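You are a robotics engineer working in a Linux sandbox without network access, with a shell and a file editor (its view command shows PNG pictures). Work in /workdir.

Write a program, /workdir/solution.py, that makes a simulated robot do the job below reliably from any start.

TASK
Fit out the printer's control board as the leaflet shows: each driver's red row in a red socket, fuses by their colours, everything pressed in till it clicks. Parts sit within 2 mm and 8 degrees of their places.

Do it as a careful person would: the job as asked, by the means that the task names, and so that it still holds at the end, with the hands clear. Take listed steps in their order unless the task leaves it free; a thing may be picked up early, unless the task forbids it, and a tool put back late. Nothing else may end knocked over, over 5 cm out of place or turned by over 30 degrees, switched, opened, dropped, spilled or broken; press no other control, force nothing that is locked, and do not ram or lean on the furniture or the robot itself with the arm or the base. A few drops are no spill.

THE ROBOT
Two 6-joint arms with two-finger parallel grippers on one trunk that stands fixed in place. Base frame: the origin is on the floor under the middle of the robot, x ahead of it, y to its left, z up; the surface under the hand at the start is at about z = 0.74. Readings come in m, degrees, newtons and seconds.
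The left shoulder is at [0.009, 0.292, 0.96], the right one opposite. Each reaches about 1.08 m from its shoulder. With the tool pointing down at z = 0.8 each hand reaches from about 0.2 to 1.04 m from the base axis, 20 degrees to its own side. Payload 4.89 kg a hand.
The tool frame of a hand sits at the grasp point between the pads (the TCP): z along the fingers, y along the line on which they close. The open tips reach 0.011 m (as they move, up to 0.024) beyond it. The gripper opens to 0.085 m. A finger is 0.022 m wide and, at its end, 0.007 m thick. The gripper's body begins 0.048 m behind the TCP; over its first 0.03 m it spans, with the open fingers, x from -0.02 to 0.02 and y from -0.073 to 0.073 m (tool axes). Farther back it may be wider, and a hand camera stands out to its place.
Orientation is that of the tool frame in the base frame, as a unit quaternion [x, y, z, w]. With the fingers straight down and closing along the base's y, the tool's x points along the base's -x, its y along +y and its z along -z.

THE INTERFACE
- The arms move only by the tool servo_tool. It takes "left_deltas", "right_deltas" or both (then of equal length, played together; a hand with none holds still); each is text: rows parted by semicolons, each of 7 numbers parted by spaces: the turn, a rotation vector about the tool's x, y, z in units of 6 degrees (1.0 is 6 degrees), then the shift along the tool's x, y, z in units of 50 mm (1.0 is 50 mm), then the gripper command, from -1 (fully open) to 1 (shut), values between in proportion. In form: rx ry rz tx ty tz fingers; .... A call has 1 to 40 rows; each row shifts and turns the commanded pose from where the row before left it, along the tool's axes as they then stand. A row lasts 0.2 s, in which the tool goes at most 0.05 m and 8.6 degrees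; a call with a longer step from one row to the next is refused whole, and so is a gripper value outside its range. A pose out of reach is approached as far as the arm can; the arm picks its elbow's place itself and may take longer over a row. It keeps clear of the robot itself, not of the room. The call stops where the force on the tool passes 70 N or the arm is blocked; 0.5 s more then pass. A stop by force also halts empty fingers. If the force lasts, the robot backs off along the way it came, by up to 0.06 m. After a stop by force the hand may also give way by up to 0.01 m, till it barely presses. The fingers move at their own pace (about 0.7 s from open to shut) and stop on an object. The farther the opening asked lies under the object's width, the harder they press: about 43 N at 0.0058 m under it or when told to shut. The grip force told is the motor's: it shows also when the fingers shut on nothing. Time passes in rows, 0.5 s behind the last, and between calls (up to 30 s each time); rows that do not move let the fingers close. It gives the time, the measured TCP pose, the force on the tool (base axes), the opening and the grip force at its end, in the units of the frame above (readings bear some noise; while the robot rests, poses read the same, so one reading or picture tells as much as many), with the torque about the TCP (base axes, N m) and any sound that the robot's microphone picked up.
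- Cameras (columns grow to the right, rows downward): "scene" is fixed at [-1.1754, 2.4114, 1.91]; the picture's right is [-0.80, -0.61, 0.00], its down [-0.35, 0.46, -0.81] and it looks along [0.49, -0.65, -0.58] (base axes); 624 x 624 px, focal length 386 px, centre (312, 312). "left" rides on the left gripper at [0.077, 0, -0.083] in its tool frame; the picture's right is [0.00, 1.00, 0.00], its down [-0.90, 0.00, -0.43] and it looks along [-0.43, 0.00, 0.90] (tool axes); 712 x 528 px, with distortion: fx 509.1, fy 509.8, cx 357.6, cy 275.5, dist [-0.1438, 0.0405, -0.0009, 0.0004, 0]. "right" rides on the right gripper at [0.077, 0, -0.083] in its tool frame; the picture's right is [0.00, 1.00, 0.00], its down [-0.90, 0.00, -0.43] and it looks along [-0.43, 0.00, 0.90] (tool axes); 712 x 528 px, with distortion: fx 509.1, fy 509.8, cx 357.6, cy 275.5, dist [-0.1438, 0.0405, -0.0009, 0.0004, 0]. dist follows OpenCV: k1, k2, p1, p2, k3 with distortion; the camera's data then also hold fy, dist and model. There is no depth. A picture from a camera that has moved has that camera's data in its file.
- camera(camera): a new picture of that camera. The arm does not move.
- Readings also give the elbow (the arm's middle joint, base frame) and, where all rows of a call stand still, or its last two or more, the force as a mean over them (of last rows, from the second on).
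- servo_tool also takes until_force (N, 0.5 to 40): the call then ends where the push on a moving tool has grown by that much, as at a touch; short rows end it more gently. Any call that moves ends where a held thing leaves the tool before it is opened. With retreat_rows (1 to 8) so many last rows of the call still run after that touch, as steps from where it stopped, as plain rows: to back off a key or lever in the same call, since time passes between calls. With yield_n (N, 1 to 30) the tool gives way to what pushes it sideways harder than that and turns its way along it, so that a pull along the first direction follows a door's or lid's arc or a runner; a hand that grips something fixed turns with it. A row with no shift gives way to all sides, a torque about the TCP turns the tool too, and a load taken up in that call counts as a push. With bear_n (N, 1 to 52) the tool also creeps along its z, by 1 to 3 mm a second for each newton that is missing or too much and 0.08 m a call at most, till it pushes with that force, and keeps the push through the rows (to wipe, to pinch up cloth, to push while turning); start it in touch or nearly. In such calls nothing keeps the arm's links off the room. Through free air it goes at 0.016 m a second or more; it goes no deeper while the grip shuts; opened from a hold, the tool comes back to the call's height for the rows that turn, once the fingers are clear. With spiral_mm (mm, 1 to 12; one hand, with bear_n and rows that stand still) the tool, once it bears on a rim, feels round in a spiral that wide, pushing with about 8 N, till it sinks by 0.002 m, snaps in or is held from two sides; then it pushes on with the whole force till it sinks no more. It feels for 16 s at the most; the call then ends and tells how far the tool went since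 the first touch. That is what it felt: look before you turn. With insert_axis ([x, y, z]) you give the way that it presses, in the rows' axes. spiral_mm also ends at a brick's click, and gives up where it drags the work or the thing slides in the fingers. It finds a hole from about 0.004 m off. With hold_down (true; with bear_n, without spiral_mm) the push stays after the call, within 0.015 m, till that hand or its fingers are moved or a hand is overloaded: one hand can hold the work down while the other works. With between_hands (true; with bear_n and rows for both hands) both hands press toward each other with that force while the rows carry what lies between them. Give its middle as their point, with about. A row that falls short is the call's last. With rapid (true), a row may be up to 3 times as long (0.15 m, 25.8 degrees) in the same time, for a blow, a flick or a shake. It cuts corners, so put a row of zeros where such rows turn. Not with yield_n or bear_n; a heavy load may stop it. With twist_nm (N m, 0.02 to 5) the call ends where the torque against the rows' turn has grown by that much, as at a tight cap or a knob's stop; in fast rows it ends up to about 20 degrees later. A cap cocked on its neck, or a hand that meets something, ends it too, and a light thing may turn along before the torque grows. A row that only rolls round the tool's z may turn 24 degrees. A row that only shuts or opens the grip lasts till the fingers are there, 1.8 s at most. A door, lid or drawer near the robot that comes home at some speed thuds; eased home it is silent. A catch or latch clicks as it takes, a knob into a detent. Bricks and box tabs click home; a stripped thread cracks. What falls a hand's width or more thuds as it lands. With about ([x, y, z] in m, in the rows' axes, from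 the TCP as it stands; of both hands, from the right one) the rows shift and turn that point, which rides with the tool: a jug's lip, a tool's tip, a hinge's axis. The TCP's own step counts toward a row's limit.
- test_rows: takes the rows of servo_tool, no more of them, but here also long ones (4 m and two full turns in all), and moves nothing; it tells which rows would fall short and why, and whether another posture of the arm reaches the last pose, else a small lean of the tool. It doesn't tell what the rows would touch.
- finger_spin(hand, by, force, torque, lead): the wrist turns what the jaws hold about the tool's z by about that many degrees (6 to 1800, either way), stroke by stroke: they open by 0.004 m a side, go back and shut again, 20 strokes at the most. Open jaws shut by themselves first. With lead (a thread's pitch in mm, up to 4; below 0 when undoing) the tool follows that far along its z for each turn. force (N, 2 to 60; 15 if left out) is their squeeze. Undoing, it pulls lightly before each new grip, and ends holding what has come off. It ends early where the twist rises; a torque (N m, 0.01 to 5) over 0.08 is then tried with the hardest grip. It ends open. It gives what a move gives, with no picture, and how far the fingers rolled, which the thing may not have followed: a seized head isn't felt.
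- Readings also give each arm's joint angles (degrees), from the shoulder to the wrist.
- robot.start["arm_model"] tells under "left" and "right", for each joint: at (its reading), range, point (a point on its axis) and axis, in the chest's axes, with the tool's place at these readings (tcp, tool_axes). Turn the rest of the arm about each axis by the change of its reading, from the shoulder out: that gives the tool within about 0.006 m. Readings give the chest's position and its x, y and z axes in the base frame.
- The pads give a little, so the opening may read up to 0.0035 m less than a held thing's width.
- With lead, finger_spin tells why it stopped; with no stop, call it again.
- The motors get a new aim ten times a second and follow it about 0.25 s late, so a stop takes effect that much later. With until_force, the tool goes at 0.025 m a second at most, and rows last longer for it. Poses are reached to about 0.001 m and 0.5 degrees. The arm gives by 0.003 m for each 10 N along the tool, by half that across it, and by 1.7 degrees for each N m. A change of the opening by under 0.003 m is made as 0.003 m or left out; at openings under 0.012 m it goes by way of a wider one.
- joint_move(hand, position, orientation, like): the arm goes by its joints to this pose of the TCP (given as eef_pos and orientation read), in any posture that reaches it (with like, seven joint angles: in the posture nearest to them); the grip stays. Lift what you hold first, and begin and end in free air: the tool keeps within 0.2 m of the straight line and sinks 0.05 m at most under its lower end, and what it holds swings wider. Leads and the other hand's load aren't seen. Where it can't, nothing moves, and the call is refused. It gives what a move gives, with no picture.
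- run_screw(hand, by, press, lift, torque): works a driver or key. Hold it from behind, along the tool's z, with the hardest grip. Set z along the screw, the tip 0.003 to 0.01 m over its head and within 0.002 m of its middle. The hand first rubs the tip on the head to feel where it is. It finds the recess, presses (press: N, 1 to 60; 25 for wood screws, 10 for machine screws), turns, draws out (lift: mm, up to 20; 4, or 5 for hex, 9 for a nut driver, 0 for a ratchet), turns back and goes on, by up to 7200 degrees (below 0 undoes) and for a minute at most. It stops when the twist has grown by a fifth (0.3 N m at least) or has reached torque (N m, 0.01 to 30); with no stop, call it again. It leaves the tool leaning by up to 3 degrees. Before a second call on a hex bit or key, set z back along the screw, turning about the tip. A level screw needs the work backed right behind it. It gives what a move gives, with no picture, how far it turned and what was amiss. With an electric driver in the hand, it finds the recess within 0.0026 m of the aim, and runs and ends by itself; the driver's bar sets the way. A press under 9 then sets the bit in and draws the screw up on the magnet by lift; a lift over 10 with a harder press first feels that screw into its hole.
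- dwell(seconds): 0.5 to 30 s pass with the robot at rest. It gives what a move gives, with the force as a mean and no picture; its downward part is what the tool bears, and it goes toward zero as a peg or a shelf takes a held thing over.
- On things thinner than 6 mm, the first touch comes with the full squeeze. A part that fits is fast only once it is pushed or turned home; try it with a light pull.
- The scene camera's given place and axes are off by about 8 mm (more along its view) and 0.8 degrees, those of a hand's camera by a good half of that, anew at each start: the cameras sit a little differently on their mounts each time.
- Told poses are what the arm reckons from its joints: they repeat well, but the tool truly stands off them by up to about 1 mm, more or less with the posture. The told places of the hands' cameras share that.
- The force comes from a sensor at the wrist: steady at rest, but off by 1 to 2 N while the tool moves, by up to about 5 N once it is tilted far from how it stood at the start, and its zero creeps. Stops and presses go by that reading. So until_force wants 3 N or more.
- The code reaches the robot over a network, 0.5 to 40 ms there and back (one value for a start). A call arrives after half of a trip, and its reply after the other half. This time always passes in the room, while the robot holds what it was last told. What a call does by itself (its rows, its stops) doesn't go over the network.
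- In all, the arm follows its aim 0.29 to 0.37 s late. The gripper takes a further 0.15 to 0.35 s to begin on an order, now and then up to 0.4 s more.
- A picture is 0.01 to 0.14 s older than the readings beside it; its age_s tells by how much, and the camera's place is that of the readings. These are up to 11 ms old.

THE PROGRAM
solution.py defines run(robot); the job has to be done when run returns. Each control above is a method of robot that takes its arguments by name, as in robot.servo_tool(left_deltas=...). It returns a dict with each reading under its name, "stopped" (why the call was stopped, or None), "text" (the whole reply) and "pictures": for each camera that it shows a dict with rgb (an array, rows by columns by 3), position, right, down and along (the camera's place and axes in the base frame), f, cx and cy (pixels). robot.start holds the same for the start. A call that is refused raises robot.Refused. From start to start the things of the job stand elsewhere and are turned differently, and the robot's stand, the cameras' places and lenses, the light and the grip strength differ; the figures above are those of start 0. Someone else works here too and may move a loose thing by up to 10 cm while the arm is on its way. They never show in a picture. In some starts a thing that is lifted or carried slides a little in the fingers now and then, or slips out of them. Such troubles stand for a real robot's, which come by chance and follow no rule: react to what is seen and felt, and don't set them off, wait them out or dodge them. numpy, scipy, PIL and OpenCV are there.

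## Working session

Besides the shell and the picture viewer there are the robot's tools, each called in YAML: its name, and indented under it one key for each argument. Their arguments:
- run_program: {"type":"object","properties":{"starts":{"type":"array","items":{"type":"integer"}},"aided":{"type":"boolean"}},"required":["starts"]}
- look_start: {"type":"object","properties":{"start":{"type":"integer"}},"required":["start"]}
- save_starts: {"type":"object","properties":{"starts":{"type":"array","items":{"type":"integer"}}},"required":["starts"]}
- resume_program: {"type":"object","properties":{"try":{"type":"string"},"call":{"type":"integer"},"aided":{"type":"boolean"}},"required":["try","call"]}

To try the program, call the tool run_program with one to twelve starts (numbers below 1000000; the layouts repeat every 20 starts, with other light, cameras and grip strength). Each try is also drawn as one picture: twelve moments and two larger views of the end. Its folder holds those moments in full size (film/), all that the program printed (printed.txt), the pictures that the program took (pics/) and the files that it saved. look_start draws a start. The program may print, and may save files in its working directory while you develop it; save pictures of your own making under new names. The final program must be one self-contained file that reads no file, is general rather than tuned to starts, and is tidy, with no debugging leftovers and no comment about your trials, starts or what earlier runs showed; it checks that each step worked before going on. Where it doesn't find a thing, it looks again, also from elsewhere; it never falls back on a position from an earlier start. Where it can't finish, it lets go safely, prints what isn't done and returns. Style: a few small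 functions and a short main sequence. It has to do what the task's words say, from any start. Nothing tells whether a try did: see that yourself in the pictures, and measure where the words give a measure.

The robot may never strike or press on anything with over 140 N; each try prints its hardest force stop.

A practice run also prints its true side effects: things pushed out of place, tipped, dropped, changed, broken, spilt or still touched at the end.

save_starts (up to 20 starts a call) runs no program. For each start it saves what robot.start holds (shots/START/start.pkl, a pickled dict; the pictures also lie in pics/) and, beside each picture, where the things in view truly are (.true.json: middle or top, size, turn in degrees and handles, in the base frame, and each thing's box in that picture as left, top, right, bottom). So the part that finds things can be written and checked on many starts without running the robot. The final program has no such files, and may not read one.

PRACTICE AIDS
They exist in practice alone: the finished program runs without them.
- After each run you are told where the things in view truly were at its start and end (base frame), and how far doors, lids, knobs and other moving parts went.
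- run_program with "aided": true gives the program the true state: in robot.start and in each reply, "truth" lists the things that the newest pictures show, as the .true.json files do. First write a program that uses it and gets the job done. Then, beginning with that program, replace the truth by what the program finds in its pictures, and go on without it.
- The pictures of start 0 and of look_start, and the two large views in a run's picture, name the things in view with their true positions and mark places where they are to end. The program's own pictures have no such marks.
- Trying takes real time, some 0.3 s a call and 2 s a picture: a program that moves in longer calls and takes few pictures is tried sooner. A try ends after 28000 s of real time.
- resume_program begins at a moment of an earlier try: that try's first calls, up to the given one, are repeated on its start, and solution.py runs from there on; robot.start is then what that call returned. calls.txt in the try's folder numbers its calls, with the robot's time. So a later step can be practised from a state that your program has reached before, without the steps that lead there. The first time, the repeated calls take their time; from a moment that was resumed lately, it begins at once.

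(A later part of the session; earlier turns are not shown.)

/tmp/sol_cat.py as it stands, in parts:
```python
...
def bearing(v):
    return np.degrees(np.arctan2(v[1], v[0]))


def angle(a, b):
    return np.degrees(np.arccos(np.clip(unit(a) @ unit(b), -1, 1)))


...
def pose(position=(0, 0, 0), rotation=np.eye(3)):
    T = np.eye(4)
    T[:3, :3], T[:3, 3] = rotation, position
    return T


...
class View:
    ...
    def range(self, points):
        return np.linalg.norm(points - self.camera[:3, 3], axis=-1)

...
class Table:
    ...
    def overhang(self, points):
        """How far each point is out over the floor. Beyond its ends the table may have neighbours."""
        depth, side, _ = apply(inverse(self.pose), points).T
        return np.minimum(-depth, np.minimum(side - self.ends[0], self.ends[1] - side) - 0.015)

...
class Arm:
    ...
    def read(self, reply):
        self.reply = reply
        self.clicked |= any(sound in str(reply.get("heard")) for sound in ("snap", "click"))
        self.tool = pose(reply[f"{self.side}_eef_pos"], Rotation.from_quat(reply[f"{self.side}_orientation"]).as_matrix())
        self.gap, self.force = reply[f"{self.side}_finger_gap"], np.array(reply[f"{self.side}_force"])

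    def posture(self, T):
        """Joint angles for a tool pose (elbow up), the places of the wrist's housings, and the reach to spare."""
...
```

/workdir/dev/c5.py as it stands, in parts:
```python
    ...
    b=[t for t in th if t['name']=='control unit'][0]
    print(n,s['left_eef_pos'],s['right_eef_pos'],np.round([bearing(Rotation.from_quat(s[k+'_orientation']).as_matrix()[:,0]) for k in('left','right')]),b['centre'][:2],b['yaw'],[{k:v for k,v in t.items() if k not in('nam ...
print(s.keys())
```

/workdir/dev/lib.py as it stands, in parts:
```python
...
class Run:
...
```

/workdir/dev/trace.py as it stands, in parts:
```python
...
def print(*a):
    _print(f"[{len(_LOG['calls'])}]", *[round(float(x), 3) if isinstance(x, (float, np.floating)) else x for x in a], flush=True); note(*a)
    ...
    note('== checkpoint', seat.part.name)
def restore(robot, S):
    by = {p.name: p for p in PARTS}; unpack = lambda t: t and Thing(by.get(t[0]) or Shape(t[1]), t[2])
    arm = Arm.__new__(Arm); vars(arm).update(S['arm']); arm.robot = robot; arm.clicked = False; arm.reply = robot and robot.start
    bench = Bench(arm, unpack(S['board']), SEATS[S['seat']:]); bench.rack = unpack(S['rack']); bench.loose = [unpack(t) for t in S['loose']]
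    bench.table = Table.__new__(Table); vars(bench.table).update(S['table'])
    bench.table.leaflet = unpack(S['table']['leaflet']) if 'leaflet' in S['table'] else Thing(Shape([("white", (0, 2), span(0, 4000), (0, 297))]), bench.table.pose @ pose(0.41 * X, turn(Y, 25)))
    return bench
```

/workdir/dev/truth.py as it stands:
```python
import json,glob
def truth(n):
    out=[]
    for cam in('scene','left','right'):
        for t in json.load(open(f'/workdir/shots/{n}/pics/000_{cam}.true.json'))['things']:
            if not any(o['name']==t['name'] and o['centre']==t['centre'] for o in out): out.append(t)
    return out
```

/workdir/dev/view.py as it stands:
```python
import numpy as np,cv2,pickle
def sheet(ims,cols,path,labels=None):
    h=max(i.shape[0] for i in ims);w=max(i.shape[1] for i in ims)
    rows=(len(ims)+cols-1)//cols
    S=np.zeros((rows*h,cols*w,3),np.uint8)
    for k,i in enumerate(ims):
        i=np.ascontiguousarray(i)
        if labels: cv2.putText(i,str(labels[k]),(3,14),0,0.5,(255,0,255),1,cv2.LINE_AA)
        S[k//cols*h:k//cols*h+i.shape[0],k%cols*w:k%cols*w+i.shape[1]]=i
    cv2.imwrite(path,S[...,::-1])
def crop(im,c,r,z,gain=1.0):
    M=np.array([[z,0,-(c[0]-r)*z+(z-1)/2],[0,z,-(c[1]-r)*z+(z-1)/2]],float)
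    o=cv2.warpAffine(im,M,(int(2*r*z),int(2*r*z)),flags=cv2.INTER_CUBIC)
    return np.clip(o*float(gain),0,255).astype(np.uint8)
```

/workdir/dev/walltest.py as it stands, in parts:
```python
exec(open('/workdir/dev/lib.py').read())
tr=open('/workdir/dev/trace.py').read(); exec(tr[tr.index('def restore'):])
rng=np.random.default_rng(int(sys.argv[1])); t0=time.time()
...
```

run_program:
  starts: [52,53,54,55,57,59,60,62,66,67]
  aided: true

```text
start 52: the program ran to its end; ended at 1787 s after 821 calls; force stops 0; side effects: none; picture: runs/042_start52/film.png
truly, at the start (base frame, m): control unit middle [0.867, -0.185, 0.786], turned 175.0 degrees; stepper driver middle [0.67, 0.022, 0.747], turned 38.0 degrees; stepper driver middle [0.708, -0.062, 0.747], turned -107.0 degrees; stepper driver middle [0.758, -0.028, 0.747], turned -119.0 degrees; stepper driver middle [0.97, 0.046, 0.747], turned 86.0 degrees; stepper driver middle [0.8, 0.06, 0.747], turned 50.0 degrees; red fuse middle [0.943, -0.292, 0.742], turned 12.0 degrees; blue fuse middle [0.745, -0.41, 0.742], turned 76.0 degrees; yellow fuse middle [0.812, -0.382, 0.742], turned -87.0 degrees; relay middle [0.701, -0.473, 0.748], turned -87.0 degrees; terminal plug middle [0.734, -0.378, 0.746], turned 84.0 degrees; terminal plug middle [0.797, -0.442, 0.746], turned 127.0 degrees; fan mount middle [0.682, -0.193, 0.747], turned 120.0 degrees; red tape gun middle [0.816, 0.209, 0.769], turned 10.0 degrees; shipping carton right bottom flap middle [0.7, 0.415, 0.744], turned to -0.0 degrees (shut 90.0, open 0.0); fuse rack middle [0.802, -0.32, 0.745], turned -90.0 degrees
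truly, at the end (base frame, m): control unit middle [0.867, -0.185, 0.786], turned 175.0 degrees; stepper driver middle [0.921, -0.21, 0.807], turned 175.0 degrees; stepper driver middle [0.893, -0.208, 0.807], turned 175.0 degrees; stepper driver middle [0.865, -0.205, 0.807], turned 175.0 degrees; stepper driver middle [0.809, -0.2, 0.807], turned 175.0 degrees; stepper driver middle [0.837, -0.202, 0.807], turned 175.0 degrees; red fuse middle [0.943, -0.166, 0.805], turned 175.0 degrees; blue fuse middle [0.917, -0.164, 0.805], turned 175.0 degrees; yellow fuse middle [0.891, -0.162, 0.805], turned 175.0 degrees; relay middle [0.857, -0.157, 0.81], turned -5.0 degrees; terminal plug middle [0.828, -0.149, 0.805], turned 175.0 degrees; terminal plug middle [0.798, -0.146, 0.805], turned 175.0 degrees; fan mount middle [0.865, -0.205, 0.833], turned 175.0 degrees; fuse rack middle [0.802, -0.32, 0.745], turned -90.0 degrees; control board leaflet middle [1.115, -0.219, 0.873], turned -91.0 degrees; shipping carton left bottom flap middle [0.7, 0.625, 0.748], turned to 0.0 degrees (shut 90.0, open 0.0)
truly, parts that move: shipping carton right bottom flap turns from 90 (shut) to 0 (open) degrees: -0 at the start, -0 to -0 on the way, -0 at the end; shipping carton back bottom flap turns from 90 (shut) to 0 (open) degrees: 0 at the start, 0 to 0 on the way, 0 at the end; shipping carton left bottom flap turns from 90 (shut) to 0 (open) degrees: 0 at the start, 0 to 0 on the way, 0 at the end; shipping carton right wall turns from 90 (shut) to 0 (open) degrees: 2 at the start, 2 to 2 on the way, 2 at the end; shipping carton back wall turns from 90 (shut) to 0 (open) degrees: 178 at the start, 178 to 178 on the way, 178 at the end; shipping carton right top flap turns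 from 90 (shut) to 0 (open) degrees: -0 at the start, -0 to -0 on the way, -0 at the end; shipping carton back top flap turns from 90 (shut) to 0 (open) degrees: 0 at the start, 0 to 0 on the way, 0 at the end
[821] All parts have clicked into their seats.
[821] cpu 236.044

start 53: the program ran to its end; ended at 2215 s after 977 calls; force stops 0; side effects: none; picture: runs/042_start53/film.png
truly, at the start (base frame, m): control unit middle [0.838, -0.191, 0.786], turned -96.0 degrees; stepper driver middle [0.721, -0.163, 0.747], turned 117.0 degrees; stepper driver middle [0.769, 0.025, 0.747], turned -45.0 degrees; stepper driver middle [0.839, -0.006, 0.747], turned 75.0 degrees; stepper driver middle [0.978, -0.056, 0.747], turned 73.0 degrees; stepper driver middle [0.922, -0.056, 0.747], turned 23.0 degrees; red fuse middle [0.86, -0.385, 0.742], turned 57.0 degrees; blue fuse middle [0.694, -0.224, 0.742], turned 7.0 degrees; yellow fuse middle [0.777, -0.374, 0.745], turned -135.0 degrees; relay middle [0.684, -0.5, 0.748], turned -93.0 degrees; terminal plug middle [0.949, -0.232, 0.746], turned -56.0 degrees; terminal plug middle [0.942, -0.336, 0.746], turned 49.0 degrees; fan mount middle [0.659, -0.091, 0.747], turned -85.0 degrees; red tape gun middle [0.816, 0.159, 0.769], turned 10.0 degrees; fuse rack middle [0.739, -0.362, 0.745], turned -87.0 degrees; shipping carton right bottom flap middle [0.7, 0.365, 0.744], turned to -0.0 degrees (shut 90.0, open 0.0)
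truly, at the end (base frame, m): control unit middle [0.838, -0.191, 0.786], turned -96.0 degrees; stepper driver middle [0.864, -0.137, 0.807], turned -96.0 degrees; stepper driver middle [0.861, -0.165, 0.807], turned -96.0 degrees; stepper driver middle [0.858, -0.193, 0.807], turned -96.0 degrees; stepper driver middle [0.851, -0.249, 0.807], turned -97.0 degrees; stepper driver middle [0.855, -0.221, 0.807], turned -96.0 degrees; red fuse middle [0.822, -0.114, 0.805], turned -96.0 degrees; blue fuse middle [0.819, -0.14, 0.805], turned -96.0 degrees; yellow fuse middle [0.816, -0.166, 0.805], turned -96.0 degrees; relay middle [0.81, -0.2, 0.81], turned 84.0 degrees; terminal plug middle [0.798, -0.258, 0.805], turned -96.0 degrees; terminal plug middle [0.801, -0.229, 0.805], turned -96.0 degrees; fan mount middle [0.858, -0.193, 0.833], turned -96.0 degrees; fuse rack middle [0.739, -0.362, 0.745], turned -87.0 degrees; red tape gun middle [0.816, 0.159, 0.769], turned 10.0 degrees; control board leaflet middle [1.107, -0.316, 0.873], turned -87.0 degrees
truly, parts that move: shipping carton right bottom flap turns from 90 (shut) to 0 (open) degrees: -0 at the start, -0 to -0 on the way, -0 at the end; shipping carton left bottom flap turns from 90 (shut) to 0 (open) degrees: 0 at the start, 0 to 0 on the way, 0 at the end; shipping carton right wall turns from 90 (shut) to 0 (open) degrees: 2 at the start, 2 to 2 on the way, 2 at the end; shipping carton back bottom flap turns from 90 (shut) to 0 (open) degrees: 0 at the start, 0 to 0 on the way, 0 at the end; shipping carton back top flap turns from 90 (shut) to 0 (open) degrees: 0 at the start, 0 to 0 on the way, 0 at the end; shipping carton back wall turns from 90 (shut) to 0 (open) degrees: 178 at the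 start, 178 to 178 on the way, 178 at the end; shipping carton right top flap turns from 90 (shut) to 0 (open) degrees: -0 at the start, -0 to -0 on the way, -0 at the end
[222] driver: it is not in the fingers
[490] driver: it is not in the fingers
[977] All parts have clicked into their seats.
[977] cpu 368.631

start 54: the program ran to its end; ended at 2648 s after 1158 calls; force stops 4, the hardest at 192 N; side effects: pressed on white bench with the arm or base; picture: runs/042_start54/film.png
truly, at the start (base frame, m): control unit middle [0.717, 0.554, 0.786], turned -42.0 degrees; stepper driver middle [0.544, 0.59, 0.747], turned 27.0 degrees; stepper driver middle [0.488, 0.564, 0.747], turned -114.0 degrees; stepper driver middle [0.522, 0.637, 0.751], turned -71.0 degrees; stepper driver middle [0.733, 0.68, 0.747], turned 49.0 degrees; blue fuse middle [0.846, 0.277, 0.742], turned -61.0 degrees; yellow fuse middle [0.753, 0.313, 0.742], turned 123.0 degrees; relay middle [0.542, 0.396, 0.748], turned 158.0 degrees; terminal plug middle [0.927, 0.306, 0.746], turned 1.0 degrees; fan mount middle [0.638, 0.445, 0.747], turned -62.0 degrees; red tape gun middle [0.429, 0.795, 0.769], turned 55.0 degrees
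truly, at the end (base frame, m): control unit middle [0.717, 0.554, 0.786], turned -42.0 degrees; red fuse middle [0.645, 0.585, 0.805], turned 138.0 degrees; blue fuse middle [0.665, 0.568, 0.805], turned -42.0 degrees; yellow fuse middle [0.684, 0.551, 0.805], turned -42.0 degrees; relay middle [0.708, 0.526, 0.81], turned 139.0 degrees; terminal plug middle [0.749, 0.483, 0.806], turned -41.0 degrees; terminal plug middle [0.727, 0.502, 0.805], turned -41.0 degrees; fan mount middle [0.73, 0.569, 0.833], turned -42.0 degrees; fuse rack middle [0.793, 0.411, 0.745], turned -45.0 degrees; control board leaflet middle [0.97, 0.667, 0.873], turned -39.0 degrees; motor shaft middle [0.467, -0.77, 0.809], turned to -0.0 degrees (shut 0.0, open 360.0); double gear middle [0.537, -0.679, 0.751], turned -135.0 degrees; gearbox frame middle [0.428, -0.81, 0.8], turned -135.0 degrees; double gear middle [0.601, -0.615, 0.751], turned -135.0 degrees; output gear middle [0.601, -0.743, 0.76], turned -135.0 degrees
truly, parts that move: shipping carton back wall turns from 90 (shut) to 0 (open) degrees: 178 at the start, 178 to 178 on the way, 178 at the end; shipping carton back bottom flap turns from 90 (shut) to 0 (open) degrees: 0 at the start, 0 to 0 on the way, 0 at the end; shipping carton back top flap turns from 90 (shut) to 0 (open) degrees: 0 at the start, 0 to 0 on the way, 0 at the end; shipping carton right wall turns from 90 (shut) to 0 (open) degrees: 2 at the start, 2 to 2 on the way, 2 at the end; shipping carton right bottom flap turns from 90 (shut) to 0 (open) degrees: -0 at the start, -0 to -0 on the way, -0 at the end; shipping carton right top flap turns from 90 (shut) to 0 (open) degrees: -0 at the start, -0 to -0 on the way, -0 at the end; motor shaft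 turns from 0 (shut) to 360 (open) degrees: -0 at the start, -0 to -0 on the way, -0 at the end
[329] driver: it is not in the fingers
[331] LEANT ['the left forearm leant on something, up to 85 N']
[331] driver: the way was blocked: stopped in row 1 (left hand): the force on the tool passed its limit at 186 N (the readings are from after the stop); the commanded pose is now the measured one
[332] LEANT ['the left forearm leant on something, up to 15 N']
[333] LEANT ['the left forearm leant on something, up to 417 N']
[333] driver: the way was blocked: stopped in row 1 (left hand): the arm was blocked (forearm on something outside); the commanded pose is now the measured one
[334] LEANT ['the left forearm leant on something, up to 554 N']
[335] LEANT ['the left forearm leant on something, up to 227 N']
[458] red fuse: it is not in the fingers
[507] red fuse: it is not in the fingers
[509] red fuse: the way was blocked: stopped in row 1 (left hand): the force on the tool passed its limit at 192 N (the readings are from after the stop); the commanded pose is now the measured one
[511] LEANT ['the left forearm leant on something, up to 527 N']
[511] red fuse: the way was blocked: stopped in row 1 (left hand): the force on the tool passed its limit at 143 N (the readings are from after the stop); the commanded pose is now the measured one
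[512] LEANT ['the left forearm leant on something, up to 102 N']
[755] relay: something is in the way on the table
[826] relay: it is not in the fingers
[1011] plug: it is not in the fingers
[1158] All parts have clicked into their seats.
[1158] cpu 459.14

start 55: the program ran to its end; ended at 2644 s after 1067 calls; force stops 0; side effects: none; picture: runs/042_start55/film.png
truly, at the start (base frame, m): control unit middle [0.833, -0.243, 0.786], turned -111.0 degrees; stepper driver middle [0.637, -0.165, 0.747], turned -45.0 degrees; stepper driver middle [0.72, -0.051, 0.747], turned -138.0 degrees; stepper driver middle [0.69, -0.132, 0.747], turned -45.0 degrees; stepper driver middle [0.81, -0.101, 0.747], turned -116.0 degrees; stepper driver middle [0.963, -0.055, 0.747], turned 164.0 degrees; red fuse middle [0.904, -0.447, 0.742], turned 83.0 degrees; blue fuse middle [0.797, -0.401, 0.745], turned 23.0 degrees; yellow fuse middle [0.767, -0.468, 0.742], turned -113.0 degrees; relay middle [0.643, -0.486, 0.748], turned 151.0 degrees; terminal plug middle [0.952, -0.383, 0.746], turned 138.0 degrees; fan mount middle [0.696, -0.3, 0.747], turned -93.0 degrees; red tape gun middle [0.816, 0.109, 0.769], turned 10.0 degrees; shipping carton right bottom flap middle [0.7, 0.315, 0.744], turned to -0.0 degrees (shut 90.0, open 0.0); shipping carton back bottom flap middle [0.696, 0.345, 0.751], turned to 0.0 degrees (shut 90.0, open 0.0)
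truly, at the end (base frame, m): control unit middle [0.833, -0.243, 0.786], turned -111.0 degrees; stepper driver middle [0.872, -0.198, 0.807], turned -111.0 degrees; stepper driver middle [0.852, -0.251, 0.807], turned -111.0 degrees; stepper driver middle [0.862, -0.225, 0.807], turned -111.0 degrees; stepper driver middle [0.842, -0.277, 0.807], turned -110.0 degrees; stepper driver middle [0.832, -0.303, 0.807], turned -111.0 degrees; red fuse middle [0.837, -0.165, 0.805], turned -111.0 degrees; blue fuse middle [0.828, -0.19, 0.805], turned -111.0 degrees; yellow fuse middle [0.818, -0.214, 0.805], turned -111.0 degrees; relay middle [0.804, -0.245, 0.81], turned 69.0 degrees; terminal plug middle [0.777, -0.299, 0.806], turned -111.0 degrees; terminal plug middle [0.788, -0.271, 0.805], turned -110.0 degrees; fan mount middle [0.852, -0.251, 0.833], turned -111.0 degrees; fuse rack middle [0.825, -0.398, 0.745], turned -89.0 degrees; control board leaflet middle [1.12, -0.319, 0.873], turned -96.0 degrees; shipping carton left bottom flap middle [0.7, 0.525, 0.748], turned to 0.0 degrees (shut 90.0, open 0.0)
truly, parts that move: shipping carton right bottom flap turns from 90 (shut) to 0 (open) degrees: -0 at the start, -0 to -0 on the way, -0 at the end; shipping carton back bottom flap turns from 90 (shut) to 0 (open) degrees: 0 at the start, 0 to 0 on the way, 0 at the end; shipping carton left bottom flap turns from 90 (shut) to 0 (open) degrees: 0 at the start, 0 to 0 on the way, 0 at the end; shipping carton right wall turns from 90 (shut) to 0 (open) degrees: 2 at the start, 2 to 2 on the way, 2 at the end; shipping carton back wall turns from 90 (shut) to 0 (open) degrees: 178 at the start, 178 to 178 on the way, 178 at the end; shipping carton back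 top flap turns from 90 (shut) to 0 (open) degrees: 0 at the start, 0 to 0 on the way, 0 at the end; shipping carton right top flap turns from 90 (shut) to 0 (open) degrees: -0 at the start, -0 to -0 on the way, -0 at the end
[146] driver: it is not in the fingers
[532] blue fuse: it is not in the fingers
[583] blue fuse: it is not in the fingers
[750] relay: it is not in the fingers
[1067] All parts have clicked into their seats.
[1067] cpu 474.954

start 57: the program ran to its end; ended at 2020 s after 878 calls; force stops 0; side effects: none; picture: runs/042_start57/film.png
truly, at the start (base frame, m): control unit middle [0.806, -0.123, 0.786], turned -98.0 degrees; stepper driver middle [0.763, 0.066, 0.747], turned -39.0 degrees; stepper driver middle [0.656, 0.002, 0.747], turned 142.0 degrees; stepper driver middle [0.769, 0.02, 0.747], turned -5.0 degrees; stepper driver middle [0.905, 0.089, 0.747], turned 79.0 degrees; stepper driver middle [0.916, -0.041, 0.747], turned 45.0 degrees; red fuse middle [0.914, -0.261, 0.742], turned -29.0 degrees; blue fuse middle [0.661, -0.322, 0.742], turned 67.0 degrees; yellow fuse middle [0.746, -0.374, 0.742], turned 51.0 degrees; relay middle [0.914, -0.184, 0.748], turned 70.0 degrees; terminal plug middle [0.625, -0.139, 0.746], turned -88.0 degrees; terminal plug middle [0.973, -0.45, 0.746], turned -2.0 degrees; fan mount middle [0.676, -0.15, 0.747], turned -89.0 degrees; fuse rack middle [0.802, -0.32, 0.745], turned -90.0 degrees; red tape gun middle [0.816, 0.209, 0.769], turned 10.0 degrees
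truly, at the end (base frame, m): control unit middle [0.806, -0.123, 0.786], turned -98.0 degrees; stepper driver middle [0.829, -0.098, 0.807], turned -98.0 degrees; stepper driver middle [0.833, -0.07, 0.807], turned -98.0 degrees; stepper driver middle [0.826, -0.126, 0.807], turned -98.0 degrees; stepper driver middle [0.822, -0.153, 0.807], turned -98.0 degrees; stepper driver middle [0.818, -0.181, 0.807], turned -98.0 degrees; red fuse middle [0.791, -0.046, 0.805], turned 82.0 degrees; blue fuse middle [0.788, -0.072, 0.805], turned -98.0 degrees; yellow fuse middle [0.784, -0.098, 0.805], turned -98.0 degrees; relay middle [0.778, -0.131, 0.81], turned -98.0 degrees; terminal plug middle [0.768, -0.16, 0.805], turned -98.0 degrees; terminal plug middle [0.764, -0.19, 0.805], turned -98.0 degrees; fan mount middle [0.826, -0.126, 0.833], turned 82.0 degrees; red tape gun middle [0.816, 0.209, 0.769], turned 10.0 degrees; fuse rack middle [0.802, -0.32, 0.745], turned -90.0 degrees; control board leaflet middle [1.101, -0.103, 0.873], turned -88.0 degrees
truly, parts that move: shipping carton left bottom flap turns from 90 (shut) to 0 (open) degrees: 0 at the start, 0 to 0 on the way, 0 at the end; shipping carton right bottom flap turns from 90 (shut) to 0 (open) degrees: -0 at the start, -0 to -0 on the way, -0 at the end; shipping carton back bottom flap turns from 90 (shut) to 0 (open) degrees: 0 at the start, 0 to 0 on the way, 0 at the end; shipping carton back wall turns from 90 (shut) to 0 (open) degrees: 178 at the start, 178 to 178 on the way, 178 at the end; shipping carton right wall turns from 90 (shut) to 0 (open) degrees: 2 at the start, 2 to 2 on the way, 2 at the end; shipping carton back top flap turns from 90 (shut) to 0 (open) degrees: 0 at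 the start, 0 to 0 on the way, 0 at the end; shipping carton right top flap turns from 90 (shut) to 0 (open) degrees: -0 at the start, -0 to -0 on the way, -0 at the end
[878] All parts have clicked into their seats.
[878] cpu 268.069

start 59: the program ran to its end; ended at 1761 s after 803 calls; force stops 0; side effects: none; picture: runs/042_start59/film.png
truly, at the start (base frame, m): control unit middle [0.824, -0.257, 0.786], turned -86.0 degrees; stepper driver middle [0.692, -0.131, 0.747], turned 74.0 degrees; stepper driver middle [0.685, -0.036, 0.747], turned 28.0 degrees; stepper driver middle [0.739, -0.115, 0.747], turned 111.0 degrees; stepper driver middle [0.938, -0.086, 0.747], turned -93.0 degrees; stepper driver middle [0.779, -0.075, 0.751], turned 73.0 degrees; red fuse middle [0.928, -0.352, 0.742], turned -170.0 degrees; blue fuse middle [0.83, -0.531, 0.742], turned 25.0 degrees; yellow fuse middle [0.845, -0.438, 0.745], turned -142.0 degrees; relay middle [0.708, -0.529, 0.748], turned -71.0 degrees; terminal plug middle [0.873, -0.577, 0.746], turned 16.0 degrees; terminal plug middle [0.93, -0.173, 0.746], turned -111.0 degrees; fan mount middle [0.683, -0.297, 0.747], turned 77.0 degrees; fuse rack middle [0.815, -0.446, 0.745], turned -91.0 degrees
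truly, at the end (base frame, m): control unit middle [0.824, -0.257, 0.786], turned -86.0 degrees; stepper driver middle [0.842, -0.227, 0.807], turned -86.0 degrees; stepper driver middle [0.84, -0.2, 0.807], turned -86.0 degrees; stepper driver middle [0.844, -0.255, 0.807], turned -86.0 degrees; stepper driver middle [0.848, -0.311, 0.807], turned -86.0 degrees; stepper driver middle [0.846, -0.283, 0.807], turned -86.0 degrees; red fuse middle [0.794, -0.185, 0.805], turned 94.0 degrees; blue fuse middle [0.796, -0.211, 0.805], turned -86.0 degrees; yellow fuse middle [0.798, -0.237, 0.805], turned -86.0 degrees; relay middle [0.798, -0.271, 0.81], turned -86.0 degrees; terminal plug middle [0.795, -0.301, 0.805], turned -86.0 degrees; terminal plug middle [0.797, -0.331, 0.805], turned -85.0 degrees; fan mount middle [0.844, -0.255, 0.833], turned 94.0 degrees; fuse rack middle [0.815, -0.446, 0.745], turned -91.0 degrees; red tape gun middle [0.816, 0.109, 0.769], turned 10.0 degrees; control board leaflet middle [1.107, -0.305, 0.873], turned -85.0 degrees
truly, parts that move: shipping carton left bottom flap turns from 90 (shut) to 0 (open) degrees: 0 at the start, 0 to 0 on the way, 0 at the end; shipping carton back bottom flap turns from 90 (shut) to 0 (open) degrees: 0 at the start, 0 to 0 on the way, 0 at the end; shipping carton back wall turns from 90 (shut) to 0 (open) degrees: 178 at the start, 178 to 178 on the way, 178 at the end; shipping carton right bottom flap turns from 90 (shut) to 0 (open) degrees: -0 at the start, -0 to -0 on the way, -0 at the end; shipping carton right wall turns from 90 (shut) to 0 (open) degrees: 2 at the start, 2 to 2 on the way, 2 at the end; shipping carton back top flap turns from 90 (shut) to 0 (open) degrees: 0 at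 the start, 0 to 0 on the way, 0 at the end; shipping carton right top flap turns from 90 (shut) to 0 (open) degrees: -0 at the start, -0 to -0 on the way, -0 at the end
[803] All parts have clicked into their seats.
[803] cpu 232.571

start 60: the program ran to its end; ended at 2421 s after 1043 calls; force stops 0; side effects: none; picture: runs/042_start60/film.png
truly, at the start (base frame, m): control unit middle [0.875, -0.177, 0.786], turned -94.0 degrees; stepper driver middle [0.713, -0.037, 0.747], turned 156.0 degrees; stepper driver middle [0.707, 0.043, 0.747], turned 89.0 degrees; stepper driver middle [0.778, -0.039, 0.747], turned -31.0 degrees; stepper driver middle [0.929, 0.033, 0.747], turned -46.0 degrees; stepper driver middle [0.751, 0.007, 0.747], turned -98.0 degrees; red fuse middle [0.939, -0.335, 0.742], turned -55.0 degrees; blue fuse middle [0.699, -0.391, 0.742], turned 91.0 degrees; yellow fuse middle [0.877, -0.451, 0.742], turned -150.0 degrees; relay middle [0.76, -0.448, 0.748], turned 125.0 degrees; terminal plug middle [0.704, -0.264, 0.746], turned 123.0 degrees; terminal plug middle [0.643, -0.378, 0.746], turned -7.0 degrees; fan mount middle [0.681, -0.164, 0.747], turned 35.0 degrees; fuse rack middle [0.802, -0.32, 0.745], turned -90.0 degrees; red tape gun middle [0.816, 0.209, 0.769], turned 10.0 degrees
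truly, at the end (base frame, m): control unit middle [0.875, -0.177, 0.786], turned -94.0 degrees; stepper driver middle [0.896, -0.15, 0.807], turned -94.0 degrees; stepper driver middle [0.898, -0.122, 0.807], turned -94.0 degrees; stepper driver middle [0.891, -0.234, 0.807], turned -94.0 degrees; stepper driver middle [0.893, -0.206, 0.807], turned -94.0 degrees; stepper driver middle [0.895, -0.178, 0.807], turned -94.0 degrees; red fuse middle [0.855, -0.101, 0.805], turned 86.0 degrees; blue fuse middle [0.853, -0.127, 0.805], turned -94.0 degrees; yellow fuse middle [0.851, -0.153, 0.805], turned -94.0 degrees; relay middle [0.847, -0.187, 0.81], turned -94.0 degrees; terminal plug middle [0.838, -0.246, 0.805], turned -94.0 degrees; terminal plug middle [0.839, -0.216, 0.805], turned -94.0 degrees; fan mount middle [0.895, -0.178, 0.833], turned -94.0 degrees; control board leaflet middle [1.083, -0.146, 0.873], turned -92.0 degrees; fuse rack middle [0.802, -0.32, 0.745], turned -90.0 degrees; red tape gun middle [0.816, 0.209, 0.769], turned 10.0 degrees
truly, parts that move: shipping carton left bottom flap turns from 90 (shut) to 0 (open) degrees: 0 at the start, 0 to 0 on the way, 0 at the end; shipping carton back bottom flap turns from 90 (shut) to 0 (open) degrees: 0 at the start, 0 to 0 on the way, 0 at the end; shipping carton back wall turns from 90 (shut) to 0 (open) degrees: 178 at the start, 178 to 178 on the way, 178 at the end; shipping carton right bottom flap turns from 90 (shut) to 0 (open) degrees: -0 at the start, -0 to -0 on the way, -0 at the end; shipping carton right wall turns from 90 (shut) to 0 (open) degrees: 2 at the start, 2 to 2 on the way, 2 at the end; shipping carton back top flap turns from 90 (shut) to 0 (open) degrees: 0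 at the start, 0 to 0 on the way, 0 at the end; shipping carton right top flap turns from 90 (shut) to 0 (open) degrees: -0 at the start, -0 to -0 on the way, -0 at the end
[262] driver: it is not in the fingers
[314] driver: something is in the way on the table
[402] driver: it is not in the fingers
[490] driver: it is not in the fingers
[1043] All parts have clicked into their seats.
[1043] cpu 409.858

start 62: the program ran to its end; ended at 1667 s after 793 calls; force stops 0; side effects: none; picture: runs/042_start62/film.png
truly, at the start (base frame, m): control unit middle [0.832, -0.26, 0.786], turned -90.0 degrees; stepper driver middle [0.733, -0.242, 0.747], turned 122.0 degrees; stepper driver middle [0.67, -0.104, 0.747], turned 142.0 degrees; stepper driver middle [0.737, -0.165, 0.747], turned 76.0 degrees; stepper driver middle [0.707, -0.023, 0.751], turned -27.0 degrees; stepper driver middle [0.918, -0.125, 0.747], turned -161.0 degrees; red fuse middle [0.845, -0.526, 0.742], turned -109.0 degrees; blue fuse middle [0.694, -0.37, 0.742], turned -70.0 degrees; yellow fuse middle [0.759, -0.491, 0.742], turned 128.0 degrees; terminal plug middle [0.94, -0.361, 0.746], turned -29.0 degrees; terminal plug middle [0.778, -0.613, 0.746], turned -130.0 degrees; fan mount middle [0.67, -0.24, 0.747], turned -83.0 degrees; fuse rack middle [0.802, -0.42, 0.745], turned -90.0 degrees; red tape gun middle [0.816, 0.109, 0.769], turned 10.0 degrees
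truly, at the end (base frame, m): control unit middle [0.832, -0.26, 0.786], turned -90.0 degrees; stepper driver middle [0.852, -0.26, 0.807], turned -90.0 degrees; stepper driver middle [0.852, -0.204, 0.807], turned -90.0 degrees; stepper driver middle [0.852, -0.288, 0.807], turned -90.0 degrees; stepper driver middle [0.852, -0.232, 0.807], turned -90.0 degrees; stepper driver middle [0.852, -0.316, 0.807], turned -90.0 degrees; red fuse middle [0.807, -0.186, 0.805], turned -90.0 degrees; blue fuse middle [0.807, -0.212, 0.805], turned -90.0 degrees; yellow fuse middle [0.807, -0.238, 0.805], turned -90.0 degrees; relay middle [0.805, -0.272, 0.81], turned -90.0 degrees; terminal plug middle [0.8, -0.332, 0.805], turned -89.0 degrees; terminal plug middle [0.8, -0.302, 0.805], turned -90.0 degrees; fan mount middle [0.852, -0.26, 0.833], turned -90.0 degrees; fuse rack middle [0.802, -0.42, 0.745], turned -90.0 degrees; red tape gun middle [0.816, 0.109, 0.769], turned 10.0 degrees; control board leaflet middle [1.098, -0.353, 0.873], turned -87.0 degrees
truly, parts that move: shipping carton left bottom flap turns from 90 (shut) to 0 (open) degrees: 0 at the start, 0 to 0 on the way, 0 at the end; shipping carton right wall turns from 90 (shut) to 0 (open) degrees: 2 at the start, 2 to 2 on the way, 2 at the end; shipping carton right bottom flap turns from 90 (shut) to 0 (open) degrees: -0 at the start, -0 to -0 on the way, -0 at the end; shipping carton back bottom flap turns from 90 (shut) to 0 (open) degrees: 0 at the start, 0 to 0 on the way, 0 at the end; shipping carton back wall turns from 90 (shut) to 0 (open) degrees: 178 at the start, 178 to 178 on the way, 178 at the end; shipping carton back top flap turns from 90 (shut) to 0 (open) degrees: 0 at the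 start, 0 to 0 on the way, 0 at the end; shipping carton right top flap turns from 90 (shut) to 0 (open) degrees: -0 at the start, -0 to -0 on the way, -0 at the end
[793] All parts have clicked into their seats.
[793] cpu 213.639

start 66: the program ran to its end; ended at 2266 s after 986 calls; force stops 0; side effects: none; picture: runs/042_start66/film.png
truly, at the start (base frame, m): control unit middle [0.832, -0.16, 0.786], turned -90.0 degrees; stepper driver middle [0.648, -0.14, 0.747], turned -143.0 degrees; stepper driver middle [0.805, 0.025, 0.747], turned -84.0 degrees; stepper driver middle [0.927, -0.045, 0.747], turned 88.0 degrees; stepper driver middle [0.712, -0.01, 0.747], turned 135.0 degrees; stepper driver middle [0.875, 0.028, 0.747], turned -85.0 degrees; red fuse middle [0.867, -0.287, 0.744], turned 133.0 degrees; blue fuse middle [0.787, -0.413, 0.742], turned -33.0 degrees; yellow fuse middle [0.784, -0.332, 0.745], turned 46.0 degrees; relay middle [0.953, -0.359, 0.748], turned -31.0 degrees; terminal plug middle [0.639, -0.288, 0.746], turned -64.0 degrees; terminal plug middle [0.651, -0.21, 0.746], turned 86.0 degrees; fan mount middle [0.716, -0.167, 0.747], turned 91.0 degrees; fuse rack middle [0.802, -0.32, 0.745], turned -90.0 degrees; red tape gun middle [0.816, 0.209, 0.769], turned 10.0 degrees
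truly, at the end (base frame, m): control unit middle [0.832, -0.16, 0.786], turned -90.0 degrees; stepper driver middle [0.852, -0.104, 0.807], turned -90.0 degrees; stepper driver middle [0.852, -0.16, 0.807], turned -90.0 degrees; stepper driver middle [0.852, -0.216, 0.807], turned -90.0 degrees; stepper driver middle [0.852, -0.132, 0.807], turned -91.0 degrees; stepper driver middle [0.852, -0.188, 0.807], turned -90.0 degrees; red fuse middle [0.807, -0.086, 0.805], turned 90.0 degrees; blue fuse middle [0.807, -0.112, 0.805], turned -90.0 degrees; yellow fuse middle [0.807, -0.138, 0.805], turned -90.0 degrees; relay middle [0.805, -0.172, 0.81], turned -90.0 degrees; terminal plug middle [0.8, -0.232, 0.805], turned -90.0 degrees; terminal plug middle [0.8, -0.202, 0.805], turned -91.0 degrees; fan mount middle [0.852, -0.16, 0.833], turned -90.0 degrees; fuse rack middle [0.802, -0.32, 0.745], turned -90.0 degrees; red tape gun middle [0.816, 0.209, 0.769], turned 10.0 degrees; control board leaflet middle [1.135, -0.136, 0.873], turned -98.0 degrees
truly, parts that move: shipping carton left bottom flap turns from 90 (shut) to 0 (open) degrees: 0 at the start, 0 to 0 on the way, 0 at the end; shipping carton right bottom flap turns from 90 (shut) to 0 (open) degrees: -0 at the start, -0 to -0 on the way, -0 at the end; shipping carton right wall turns from 90 (shut) to 0 (open) degrees: 2 at the start, 2 to 2 on the way, 2 at the end; shipping carton back bottom flap turns from 90 (shut) to 0 (open) degrees: 0 at the start, 0 to 0 on the way, 0 at the end; shipping carton right top flap turns from 90 (shut) to 0 (open) degrees: -0 at the start, -0 to -0 on the way, -0 at the end
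[63] driver: it is not in the fingers
[110] driver: it is not in the fingers
[351] driver: it is not in the fingers
[986] All parts have clicked into their seats.
[986] cpu 345.008

start 67: the program ran to its end; ended at 1864 s after 845 calls; force stops 0; side effects: none; picture: runs/042_start67/film.png
truly, at the start (base frame, m): control unit middle [0.85, -0.171, 0.786], turned 76.0 degrees; stepper driver middle [0.696, -0.007, 0.747], turned -124.0 degrees; stepper driver middle [0.739, 0.007, 0.747], turned 94.0 degrees; stepper driver middle [0.794, -0.018, 0.747], turned -120.0 degrees; stepper driver middle [0.83, 0.056, 0.747], turned -73.0 degrees; stepper driver middle [0.947, 0.003, 0.747], turned 138.0 degrees; red fuse middle [0.854, -0.404, 0.742], turned -14.0 degrees; blue fuse middle [0.685, -0.339, 0.742], turned 97.0 degrees; yellow fuse middle [0.796, -0.414, 0.742], turned 9.0 degrees; relay middle [0.908, -0.391, 0.748], turned 47.0 degrees; terminal plug middle [0.936, -0.342, 0.746], turned 3.0 degrees; terminal plug middle [0.721, -0.427, 0.746], turned 70.0 degrees; fan mount middle [0.669, -0.174, 0.747], turned -99.0 degrees; red tape gun middle [0.816, 0.209, 0.769], turned 10.0 degrees
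truly, at the end (base frame, m): control unit middle [0.85, -0.171, 0.786], turned 76.0 degrees; stepper driver middle [0.817, -0.22, 0.807], turned 76.0 degrees; stepper driver middle [0.824, -0.193, 0.807], turned 76.0 degrees; stepper driver middle [0.831, -0.166, 0.807], turned 76.0 degrees; stepper driver middle [0.838, -0.139, 0.807], turned 76.0 degrees; stepper driver middle [0.845, -0.112, 0.807], turned 76.0 degrees; red fuse middle [0.856, -0.249, 0.805], turned -104.0 degrees; blue fuse middle [0.863, -0.224, 0.805], turned 76.0 degrees; yellow fuse middle [0.869, -0.199, 0.805], turned 76.0 degrees; relay middle [0.88, -0.166, 0.81], turned 75.0 degrees; terminal plug middle [0.899, -0.109, 0.805], turned 75.0 degrees; terminal plug middle [0.892, -0.139, 0.805], turned 76.0 degrees; fan mount middle [0.831, -0.166, 0.833], turned -104.0 degrees; control board leaflet middle [1.108, -0.098, 0.873], turned -89.0 degrees; fuse rack middle [0.802, -0.32, 0.745], turned -90.0 degrees; red tape gun middle [0.816, 0.209, 0.769], turned 10.0 degrees
truly, parts that move: shipping carton left bottom flap turns from 90 (shut) to 0 (open) degrees: 0 at the start, 0 to 0 on the way, 0 at the end; shipping carton front bottom flap turns from 90 (shut) to 0 (open) degrees: 0 at the start, 0 to 0 on the way, 0 at the end; shipping carton back bottom flap turns from 90 (shut) to 0 (open) degrees: 0 at the start, 0 to 0 on the way, 0 at the end; shipping carton back wall turns from 90 (shut) to 0 (open) degrees: 178 at the start, 178 to 178 on the way, 178 at the end; shipping carton right bottom flap turns from 90 (shut) to 0 (open) degrees: -0 at the start, -0 to -0 on the way, -0 at the end; shipping carton right wall turns from 90 (shut) to 0 (open) degrees: 2 at the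 start, 2 to 2 on the way, 2 at the end; shipping carton back top flap turns from 90 (shut) to 0 (open) degrees: 0 at the start, 0 to 0 on the way, 0 at the end; shipping carton right top flap turns from 90 (shut) to 0 (open) degrees: -0 at the start, -0 to -0 on the way, -0 at the end
[845] All parts have clicked into their seats.
[845] cpu 226.372
```

```bash
cd /workdir; awk -F'[][]' '$2>=318 && $2<=338' runs/042_start54/notes.txt | cut -c1-170; python3 - <<'E'
exec(open('/workdir/dev/lib.py').read())
R=Run('042_start54')
for i in list(range(324,337))+list(range(504,514)):
    n,k,r=R.calls[i-1]; T=pose(r['left_eef_pos'],Rotation.from_quat(r['left_orientation']).as_matrix())
    print(i,n[:5],k.get('left_deltas','').count(';')+1,T[:3,3]*1e3,f'tilt {angle(T[:3,2],-Z):.0f} az {bearing(T[:3,2]):.0f}',np.array(r['left_joint angles']).round(0),np.array(r['left_elbow']),str(r['stopped'])[:50])
E
```

```text
[318] == checkpoint driver
[324] raw 0.89 driver [502.42 505.93 747.74] tilt 101.9 xz 0.98 yz -0.00 yaw -115.4 low 0.4
[324] inspect 0.89 driver [502.42 505.93 747.33] tilt 101.9 xz 0.98 yz -0.00 yaw -115.4 low 0.0 [-0.7  -1.33  0.  ]
[324] plan 11.139 20.3 77.908 24.0 driver [503.12 507.26 751.5 ] tilt 0.0 xz 0.00 yz 0.00 yaw 65.2 low 0.0
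[327] lower [ -1.04  -0.71 108.59] [-2.6 -5.4 -1.6] None
[329] closed 0.0 20.3 [-2.8 -5.5 -1.5] [ -1.04  -0.71 108.69] 40.8
[329] driver: it is not in the fingers
[331] LEANT ['the left forearm leant on something, up to 85 N']
[331] driver: the way was blocked: stopped in row 1 (left hand): the force on the tool passed its limit at 186 N (the readings are from after the stop); the commanded pos
[332] LEANT ['the left forearm leant on something, up to 15 N']
[333] LEANT ['the left forearm leant on something, up to 417 N']
[333] driver: the way was blocked: stopped in row 1 (left hand): the arm was blocked (forearm on something outside); the commanded pose is now the measured one
[334] LEANT ['the left forearm leant on something, up to 554 N']
[335] LEANT ['the left forearm leant on something, up to 227 N']
[337] board [716.67 553.99 786.34] -41.127 [    0.58 23508.99     0.29 12114.54]Traceback (most recent call last):
  File "<stdin>", line 4, in <module>
KeyError: 'left_eef_pos'
```

```bash
cd /workdir && python3 - <<'E'
exec(open('/workdir/dev/lib.py').read())
R=Run('042_start54')
for i in list(range(321,337))+list(range(503,514)):
    n,k,r=R.calls[i-1]
    if n!='servo_tool': continue
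    T=pose(r['left_eef_pos'],Rotation.from_quat(r['left_orientation']).as_matrix())
    print(i,k.get('left_deltas','').count(';')+1,(T[:3,3]*1e3).round(0),f'tilt {angle(T[:3,2],-Z):.0f} az {bearing(T[:3,2]):.0f}',np.array(r['left_joint angles']).round(0),r['left_elbow'],str(r['stopped'])[:30])
for i in (325,326,327): print(i,[l[:420] for l in R.calls[i-1][2]['text'].splitlines() if not l.startswith(('left_','right_','time','chest','truth'))][:3])
m=R.log['start']['arm_model']['left']; print(np.array(m['range']).tolist())
E
```

```text
322 8 [569. 416. 874.] tilt 20 az 61 [  -7.   13.    0.  125.  151.  106. -129.] [0.1581, 0.425, 1.3731] None
325 40 [509. 473. 880.] tilt 28 az 64 [-12.   8.   0. 137. 163. 112.  10.] [0.1171, 0.425, 1.381] None
326 20 [493. 488. 866.] tilt 77 az 65 [  2.  51.   0. 135. 246. 153.  26.] [0.392, 0.4031, 1.225] None
327 30 [493. 488. 866.] tilt 77 az 65 [  2.  51.   0. 135. 246. 153.  26.] [0.392, 0.4031, 1.225] None
328 1 [493. 488. 866.] tilt 77 az 65 [  2.  51.   0. 135. 246. 153.  26.] [0.392, 0.4031, 1.225] None
330 5 [494. 488. 877.] tilt 77 az 65 [  2.  49.   0. 136. 244. 153.  26.] [0.3811, 0.4029, 1.2381] None
331 22 [537. 503. 865.] tilt 82 az 59 [ -2.  57.   0. 128. 259. 146.  17.] [0.417, 0.4259, 1.1921] stopped in row 1 (left hand): 
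332 9 [564. 511. 851.] tilt 84 az 56 [ -4.  60.   0. 124. 264. 141.  13.] [0.4291, 0.4411, 1.169] stopped in row 3 (left hand): 
333 23 [575. 510. 835.] tilt 80 az 61 [ -3.  60.   0. 120. 251. 147.  15.] [0.43, 0.4319, 1.1688] stopped in row 1 (left hand): 
334 13 [580. 505. 829.] tilt 79 az 61 [ -2.  60.   0. 120. 250. 147.  14.] [0.4292, 0.4272, 1.1712] stopped in row 1 (left hand): 
335 26 [743. 595. 975.] tilt 21 az -122 [-29.  40.   0.  58.  79.  80.  30.] [0.3041, 0.5461, 1.2849] None
503 40 [496. 486. 875.] tilt 29 az 64 [ -14.    8.    0.  140.  167.  112. -131.] [0.1151, 0.4269, 1.3809] None
504 11 [497. 484. 866.] tilt 77 az 64 [   2.   52.    0.  135.  247.  153. -155.] [0.393, 0.3988, 1.223] None
505 30 [497. 484. 866.] tilt 77 az 64 [   2.   52.    0.  135.  247.  153. -155.] [0.393, 0.3988, 1.223] None
506 1 [497. 484. 866.] tilt 77 az 64 [   2.   52.    0.  135.  247.  153. -155.] [0.393, 0.3988, 1.223] None
508 5 [497. 483. 878.] tilt 77 az 64 [   2.   49.    0.  135.  245.  153. -155.] [0.3819, 0.399, 1.236] None
509 21 [555. 517. 859.] tilt 78 az 68 [  -2.   53.    0.  124.  239.  154. -155.] [0.4011, 0.4229, 1.214] stopped in row 1 (left hand): 
510 10 [548. 496. 860.] tilt 79 az 64 [   0.   54.    0.  126.  245.  152. -158.] [0.4049, 0.41, 1.2078] stopped in row 1 (left hand): 
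511 20 [572. 502. 857.] tilt 85 az 56 [  -3.   60.    0.  122.  264.  142. -169.] [0.4298, 0.432, 1.1689] stopped in row 1 (left hand): 
512 13 [572. 505. 991.] tilt 85 az 56 [  -3.   38.    0.  128.  247.  143. -168.] [0.3199, 0.4262, 1.2961] None
513 16 [694. 516. 982.] tilt 20 az 60 [ -16.   18.    0.   99.  132.  104. -137.] [0.189, 0.4488, 1.3641] None
325 ["left joints allow a turn about the tool's z of: [180.0, -160.0]"]
326 ["left joints allow a turn about the tool's z of: [0.0, 0.0]"]
327 ["left hand out of reach, approached as far as the arm can: row 1 (row 1: the arm would meet the robot's body; short by 0.005 m and 0.0 degrees)", "left joints allow a turn about the tool's z of: [0.0, 0.0]"]
[[-170.0, 170.0], [-95.0, 112.0], [0.0, 0.0], [2.0, 164.0], [-66.0, 273.0], [-170.0, 170.0], [-175.0, 175.0]]
```

```bash
cd /workdir && python3 - <<'E'
exec(open('/workdir/dev/lib.py').read())
tr=open('/workdir/dev/trace.py').read(); exec(tr[tr.index('def restore'):])
R=Run('042_start54'); b=restore(None,R.log['states'][318]); arm=b.arm
for i in (326,330,331,332,333,504,509,511):
    n,k,r=R.calls[i-1]
    print(i,'t',r['time_s'],[l[:330] for l in r['text'].splitlines() if not l.startswith(('left_','right_','time','chest','truth','left joints allow'))][:3])
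def P(r): return pose(r['left_eef_pos'],Rotation.from_quat(r['left_orientation']).as_matrix())
T=P(R.calls[329][2])
for row in R.calls[330][1]['left_deltas'].split(';')[:9]:
    v=np.array(row.split(),float); T=T@pose(v[3:6]*.05,Rotation.from_rotvec(v[:3]*6,degrees=True).as_matrix())
    j,h,_=arm.posture(T); print((T[:3,3]*1e3).round(0),f'tilt {angle(T[:3,2],-Z):.0f} az {bearing(T[:3,2]):.0f}',j.round(0),(h[0]*1e3).round(0),(b.table.overhang(h[:1])*1e3).round(0))
for i in (326,331,332,333,334):
    j,h,_=arm.posture(P(R.calls[i-1][2])); print(i,j.round(0),(h*1e3).round(0).tolist(),(b.table.overhang(h)*1e3).round(0))
print(arm.upper,arm.fore,arm.offset,arm.hand,arm.wrist,arm.base, b.table.pose[:3,3],b.table.yaw,b.table.ends, R.calls[325][2]['right_eef_pos'],R.calls[325][2]['right_elbow'])
E
```

```text
326 t 744.6 []
330 t 749.9 []
331 t 751.7 ['the left forearm leant on something, up to 85 N', 'hardest press of base, trunk or arm so far: 31 N', 'stops so far: 1, the hardest at 186 N']
332 t 752.7 ['the left forearm leant on something, up to 15 N', 'hardest press of base, trunk or arm so far: 31 N', 'stops so far: 2, the hardest at 186 N']
333 t 754.7 ['the left forearm leant on something, up to 417 N', 'hardest press of base, trunk or arm so far: 409 N', 'stops so far: 3, the hardest at 186 N']
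504 t 1154.9 ['hardest press of base, trunk or arm so far: 551 N', 'stops so far: 4, the hardest at 186 N']
509 t 1161.9 ['hardest press of base, trunk or arm so far: 551 N', 'stops so far: 5, the hardest at 192 N', 'stopped in row 1 (left hand): the force on the tool passed its limit at 192 N (the readings are from after the stop); the commanded pose is now the measured one']
511 t 1163.7 ['the left forearm leant on something, up to 527 N', 'hardest press of base, trunk or arm so far: 551 N', 'stops so far: 7, the hardest at 192 N']
[494. 488. 877.] tilt 77 az 65 [ -2.  49. 136. 244.  27.  27.] [342. 411. 808.] [114.]
[494. 488. 877.] tilt 73 az 65 [ -1.  46. 138. 238.  29.  28.] [336. 414. 826.] [116.]
[494. 488. 877.] tilt 70 az 65 [ -1.  42. 140. 232.  31.  29.] [331. 417. 843.] [117.]
[494. 488. 877.] tilt 64 az 65 [  1.  35. 142. 219.  37.  32.] [326. 425. 878.] [115.]
[494. 488. 877.] tilt 57 az 65 [  3.  27. 143. 207.  43.  34.] [325. 435. 911.] [109.]
[494. 488. 877.] tilt 50 az 65 [  6.  20. 143. 195.  49.  37.] [327. 447. 943.] [99.]
[494. 488. 877.] tilt 43 az 65 [  9.  15. 143. 185.  56.  40.] [330. 461. 972.] [86.]
[494. 488. 877.] tilt 36 az 65 [ 12.  10. 142. 176.  62.  42.] [334. 476. 997.] [73.]
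[494. 488. 887.] tilt 30 az 65 [ 14.   6. 139. 165.  67.  45.] [ 340.  491. 1029.] [58.]
326 [ -2.  51. 135. 246.  27.  26.] [[341.0, 411.0, 796.0], [346.0, 422.0, 836.0], [341.0, 277.0, 836.0], [392.0, 276.0, 922.0]] [114. 103. 209. 174.]
331 [  2.  57. 128. 259.  33.  17.] [[381.0, 430.0, 764.0], [384.0, 441.0, 804.0], [388.0, 296.0, 804.0], [415.0, 297.0, 900.0]] [ 73.  63. 163. 144.]
332 [  4.  60. 124. 264.  39.  13.] [[398.0, 445.0, 739.0], [400.0, 456.0, 779.0], [410.0, 311.0, 779.0], [428.0, 312.0, 877.0]] [ 51.  42. 137. 123.]
333 [  2.  60. 121. 252.  33.  15.] [[421.0, 435.0, 743.0], [421.0, 446.0, 783.0], [427.0, 301.0, 783.0], [459.0, 302.0, 877.0]] [ 42.  34. 132. 109.]
334 [  2.  60. 121. 250.  33.  14.] [[423.0, 432.0, 742.0], [423.0, 442.0, 782.0], [428.0, 298.0, 782.0], [463.0, 299.0, 875.0]] [ 42.  35. 134. 108.]
0.4250461927783949 0.39193757536401563 -0.13403078999999998 0.2419859 0.09996842000000004 [0.06 0.42 0.96] [0.54 0.38 0.74] 45.217012002631215 [-0.41  0.49] [0.4676, -0.6095, 1.12] [0.0191, -0.373, 1.38]
```

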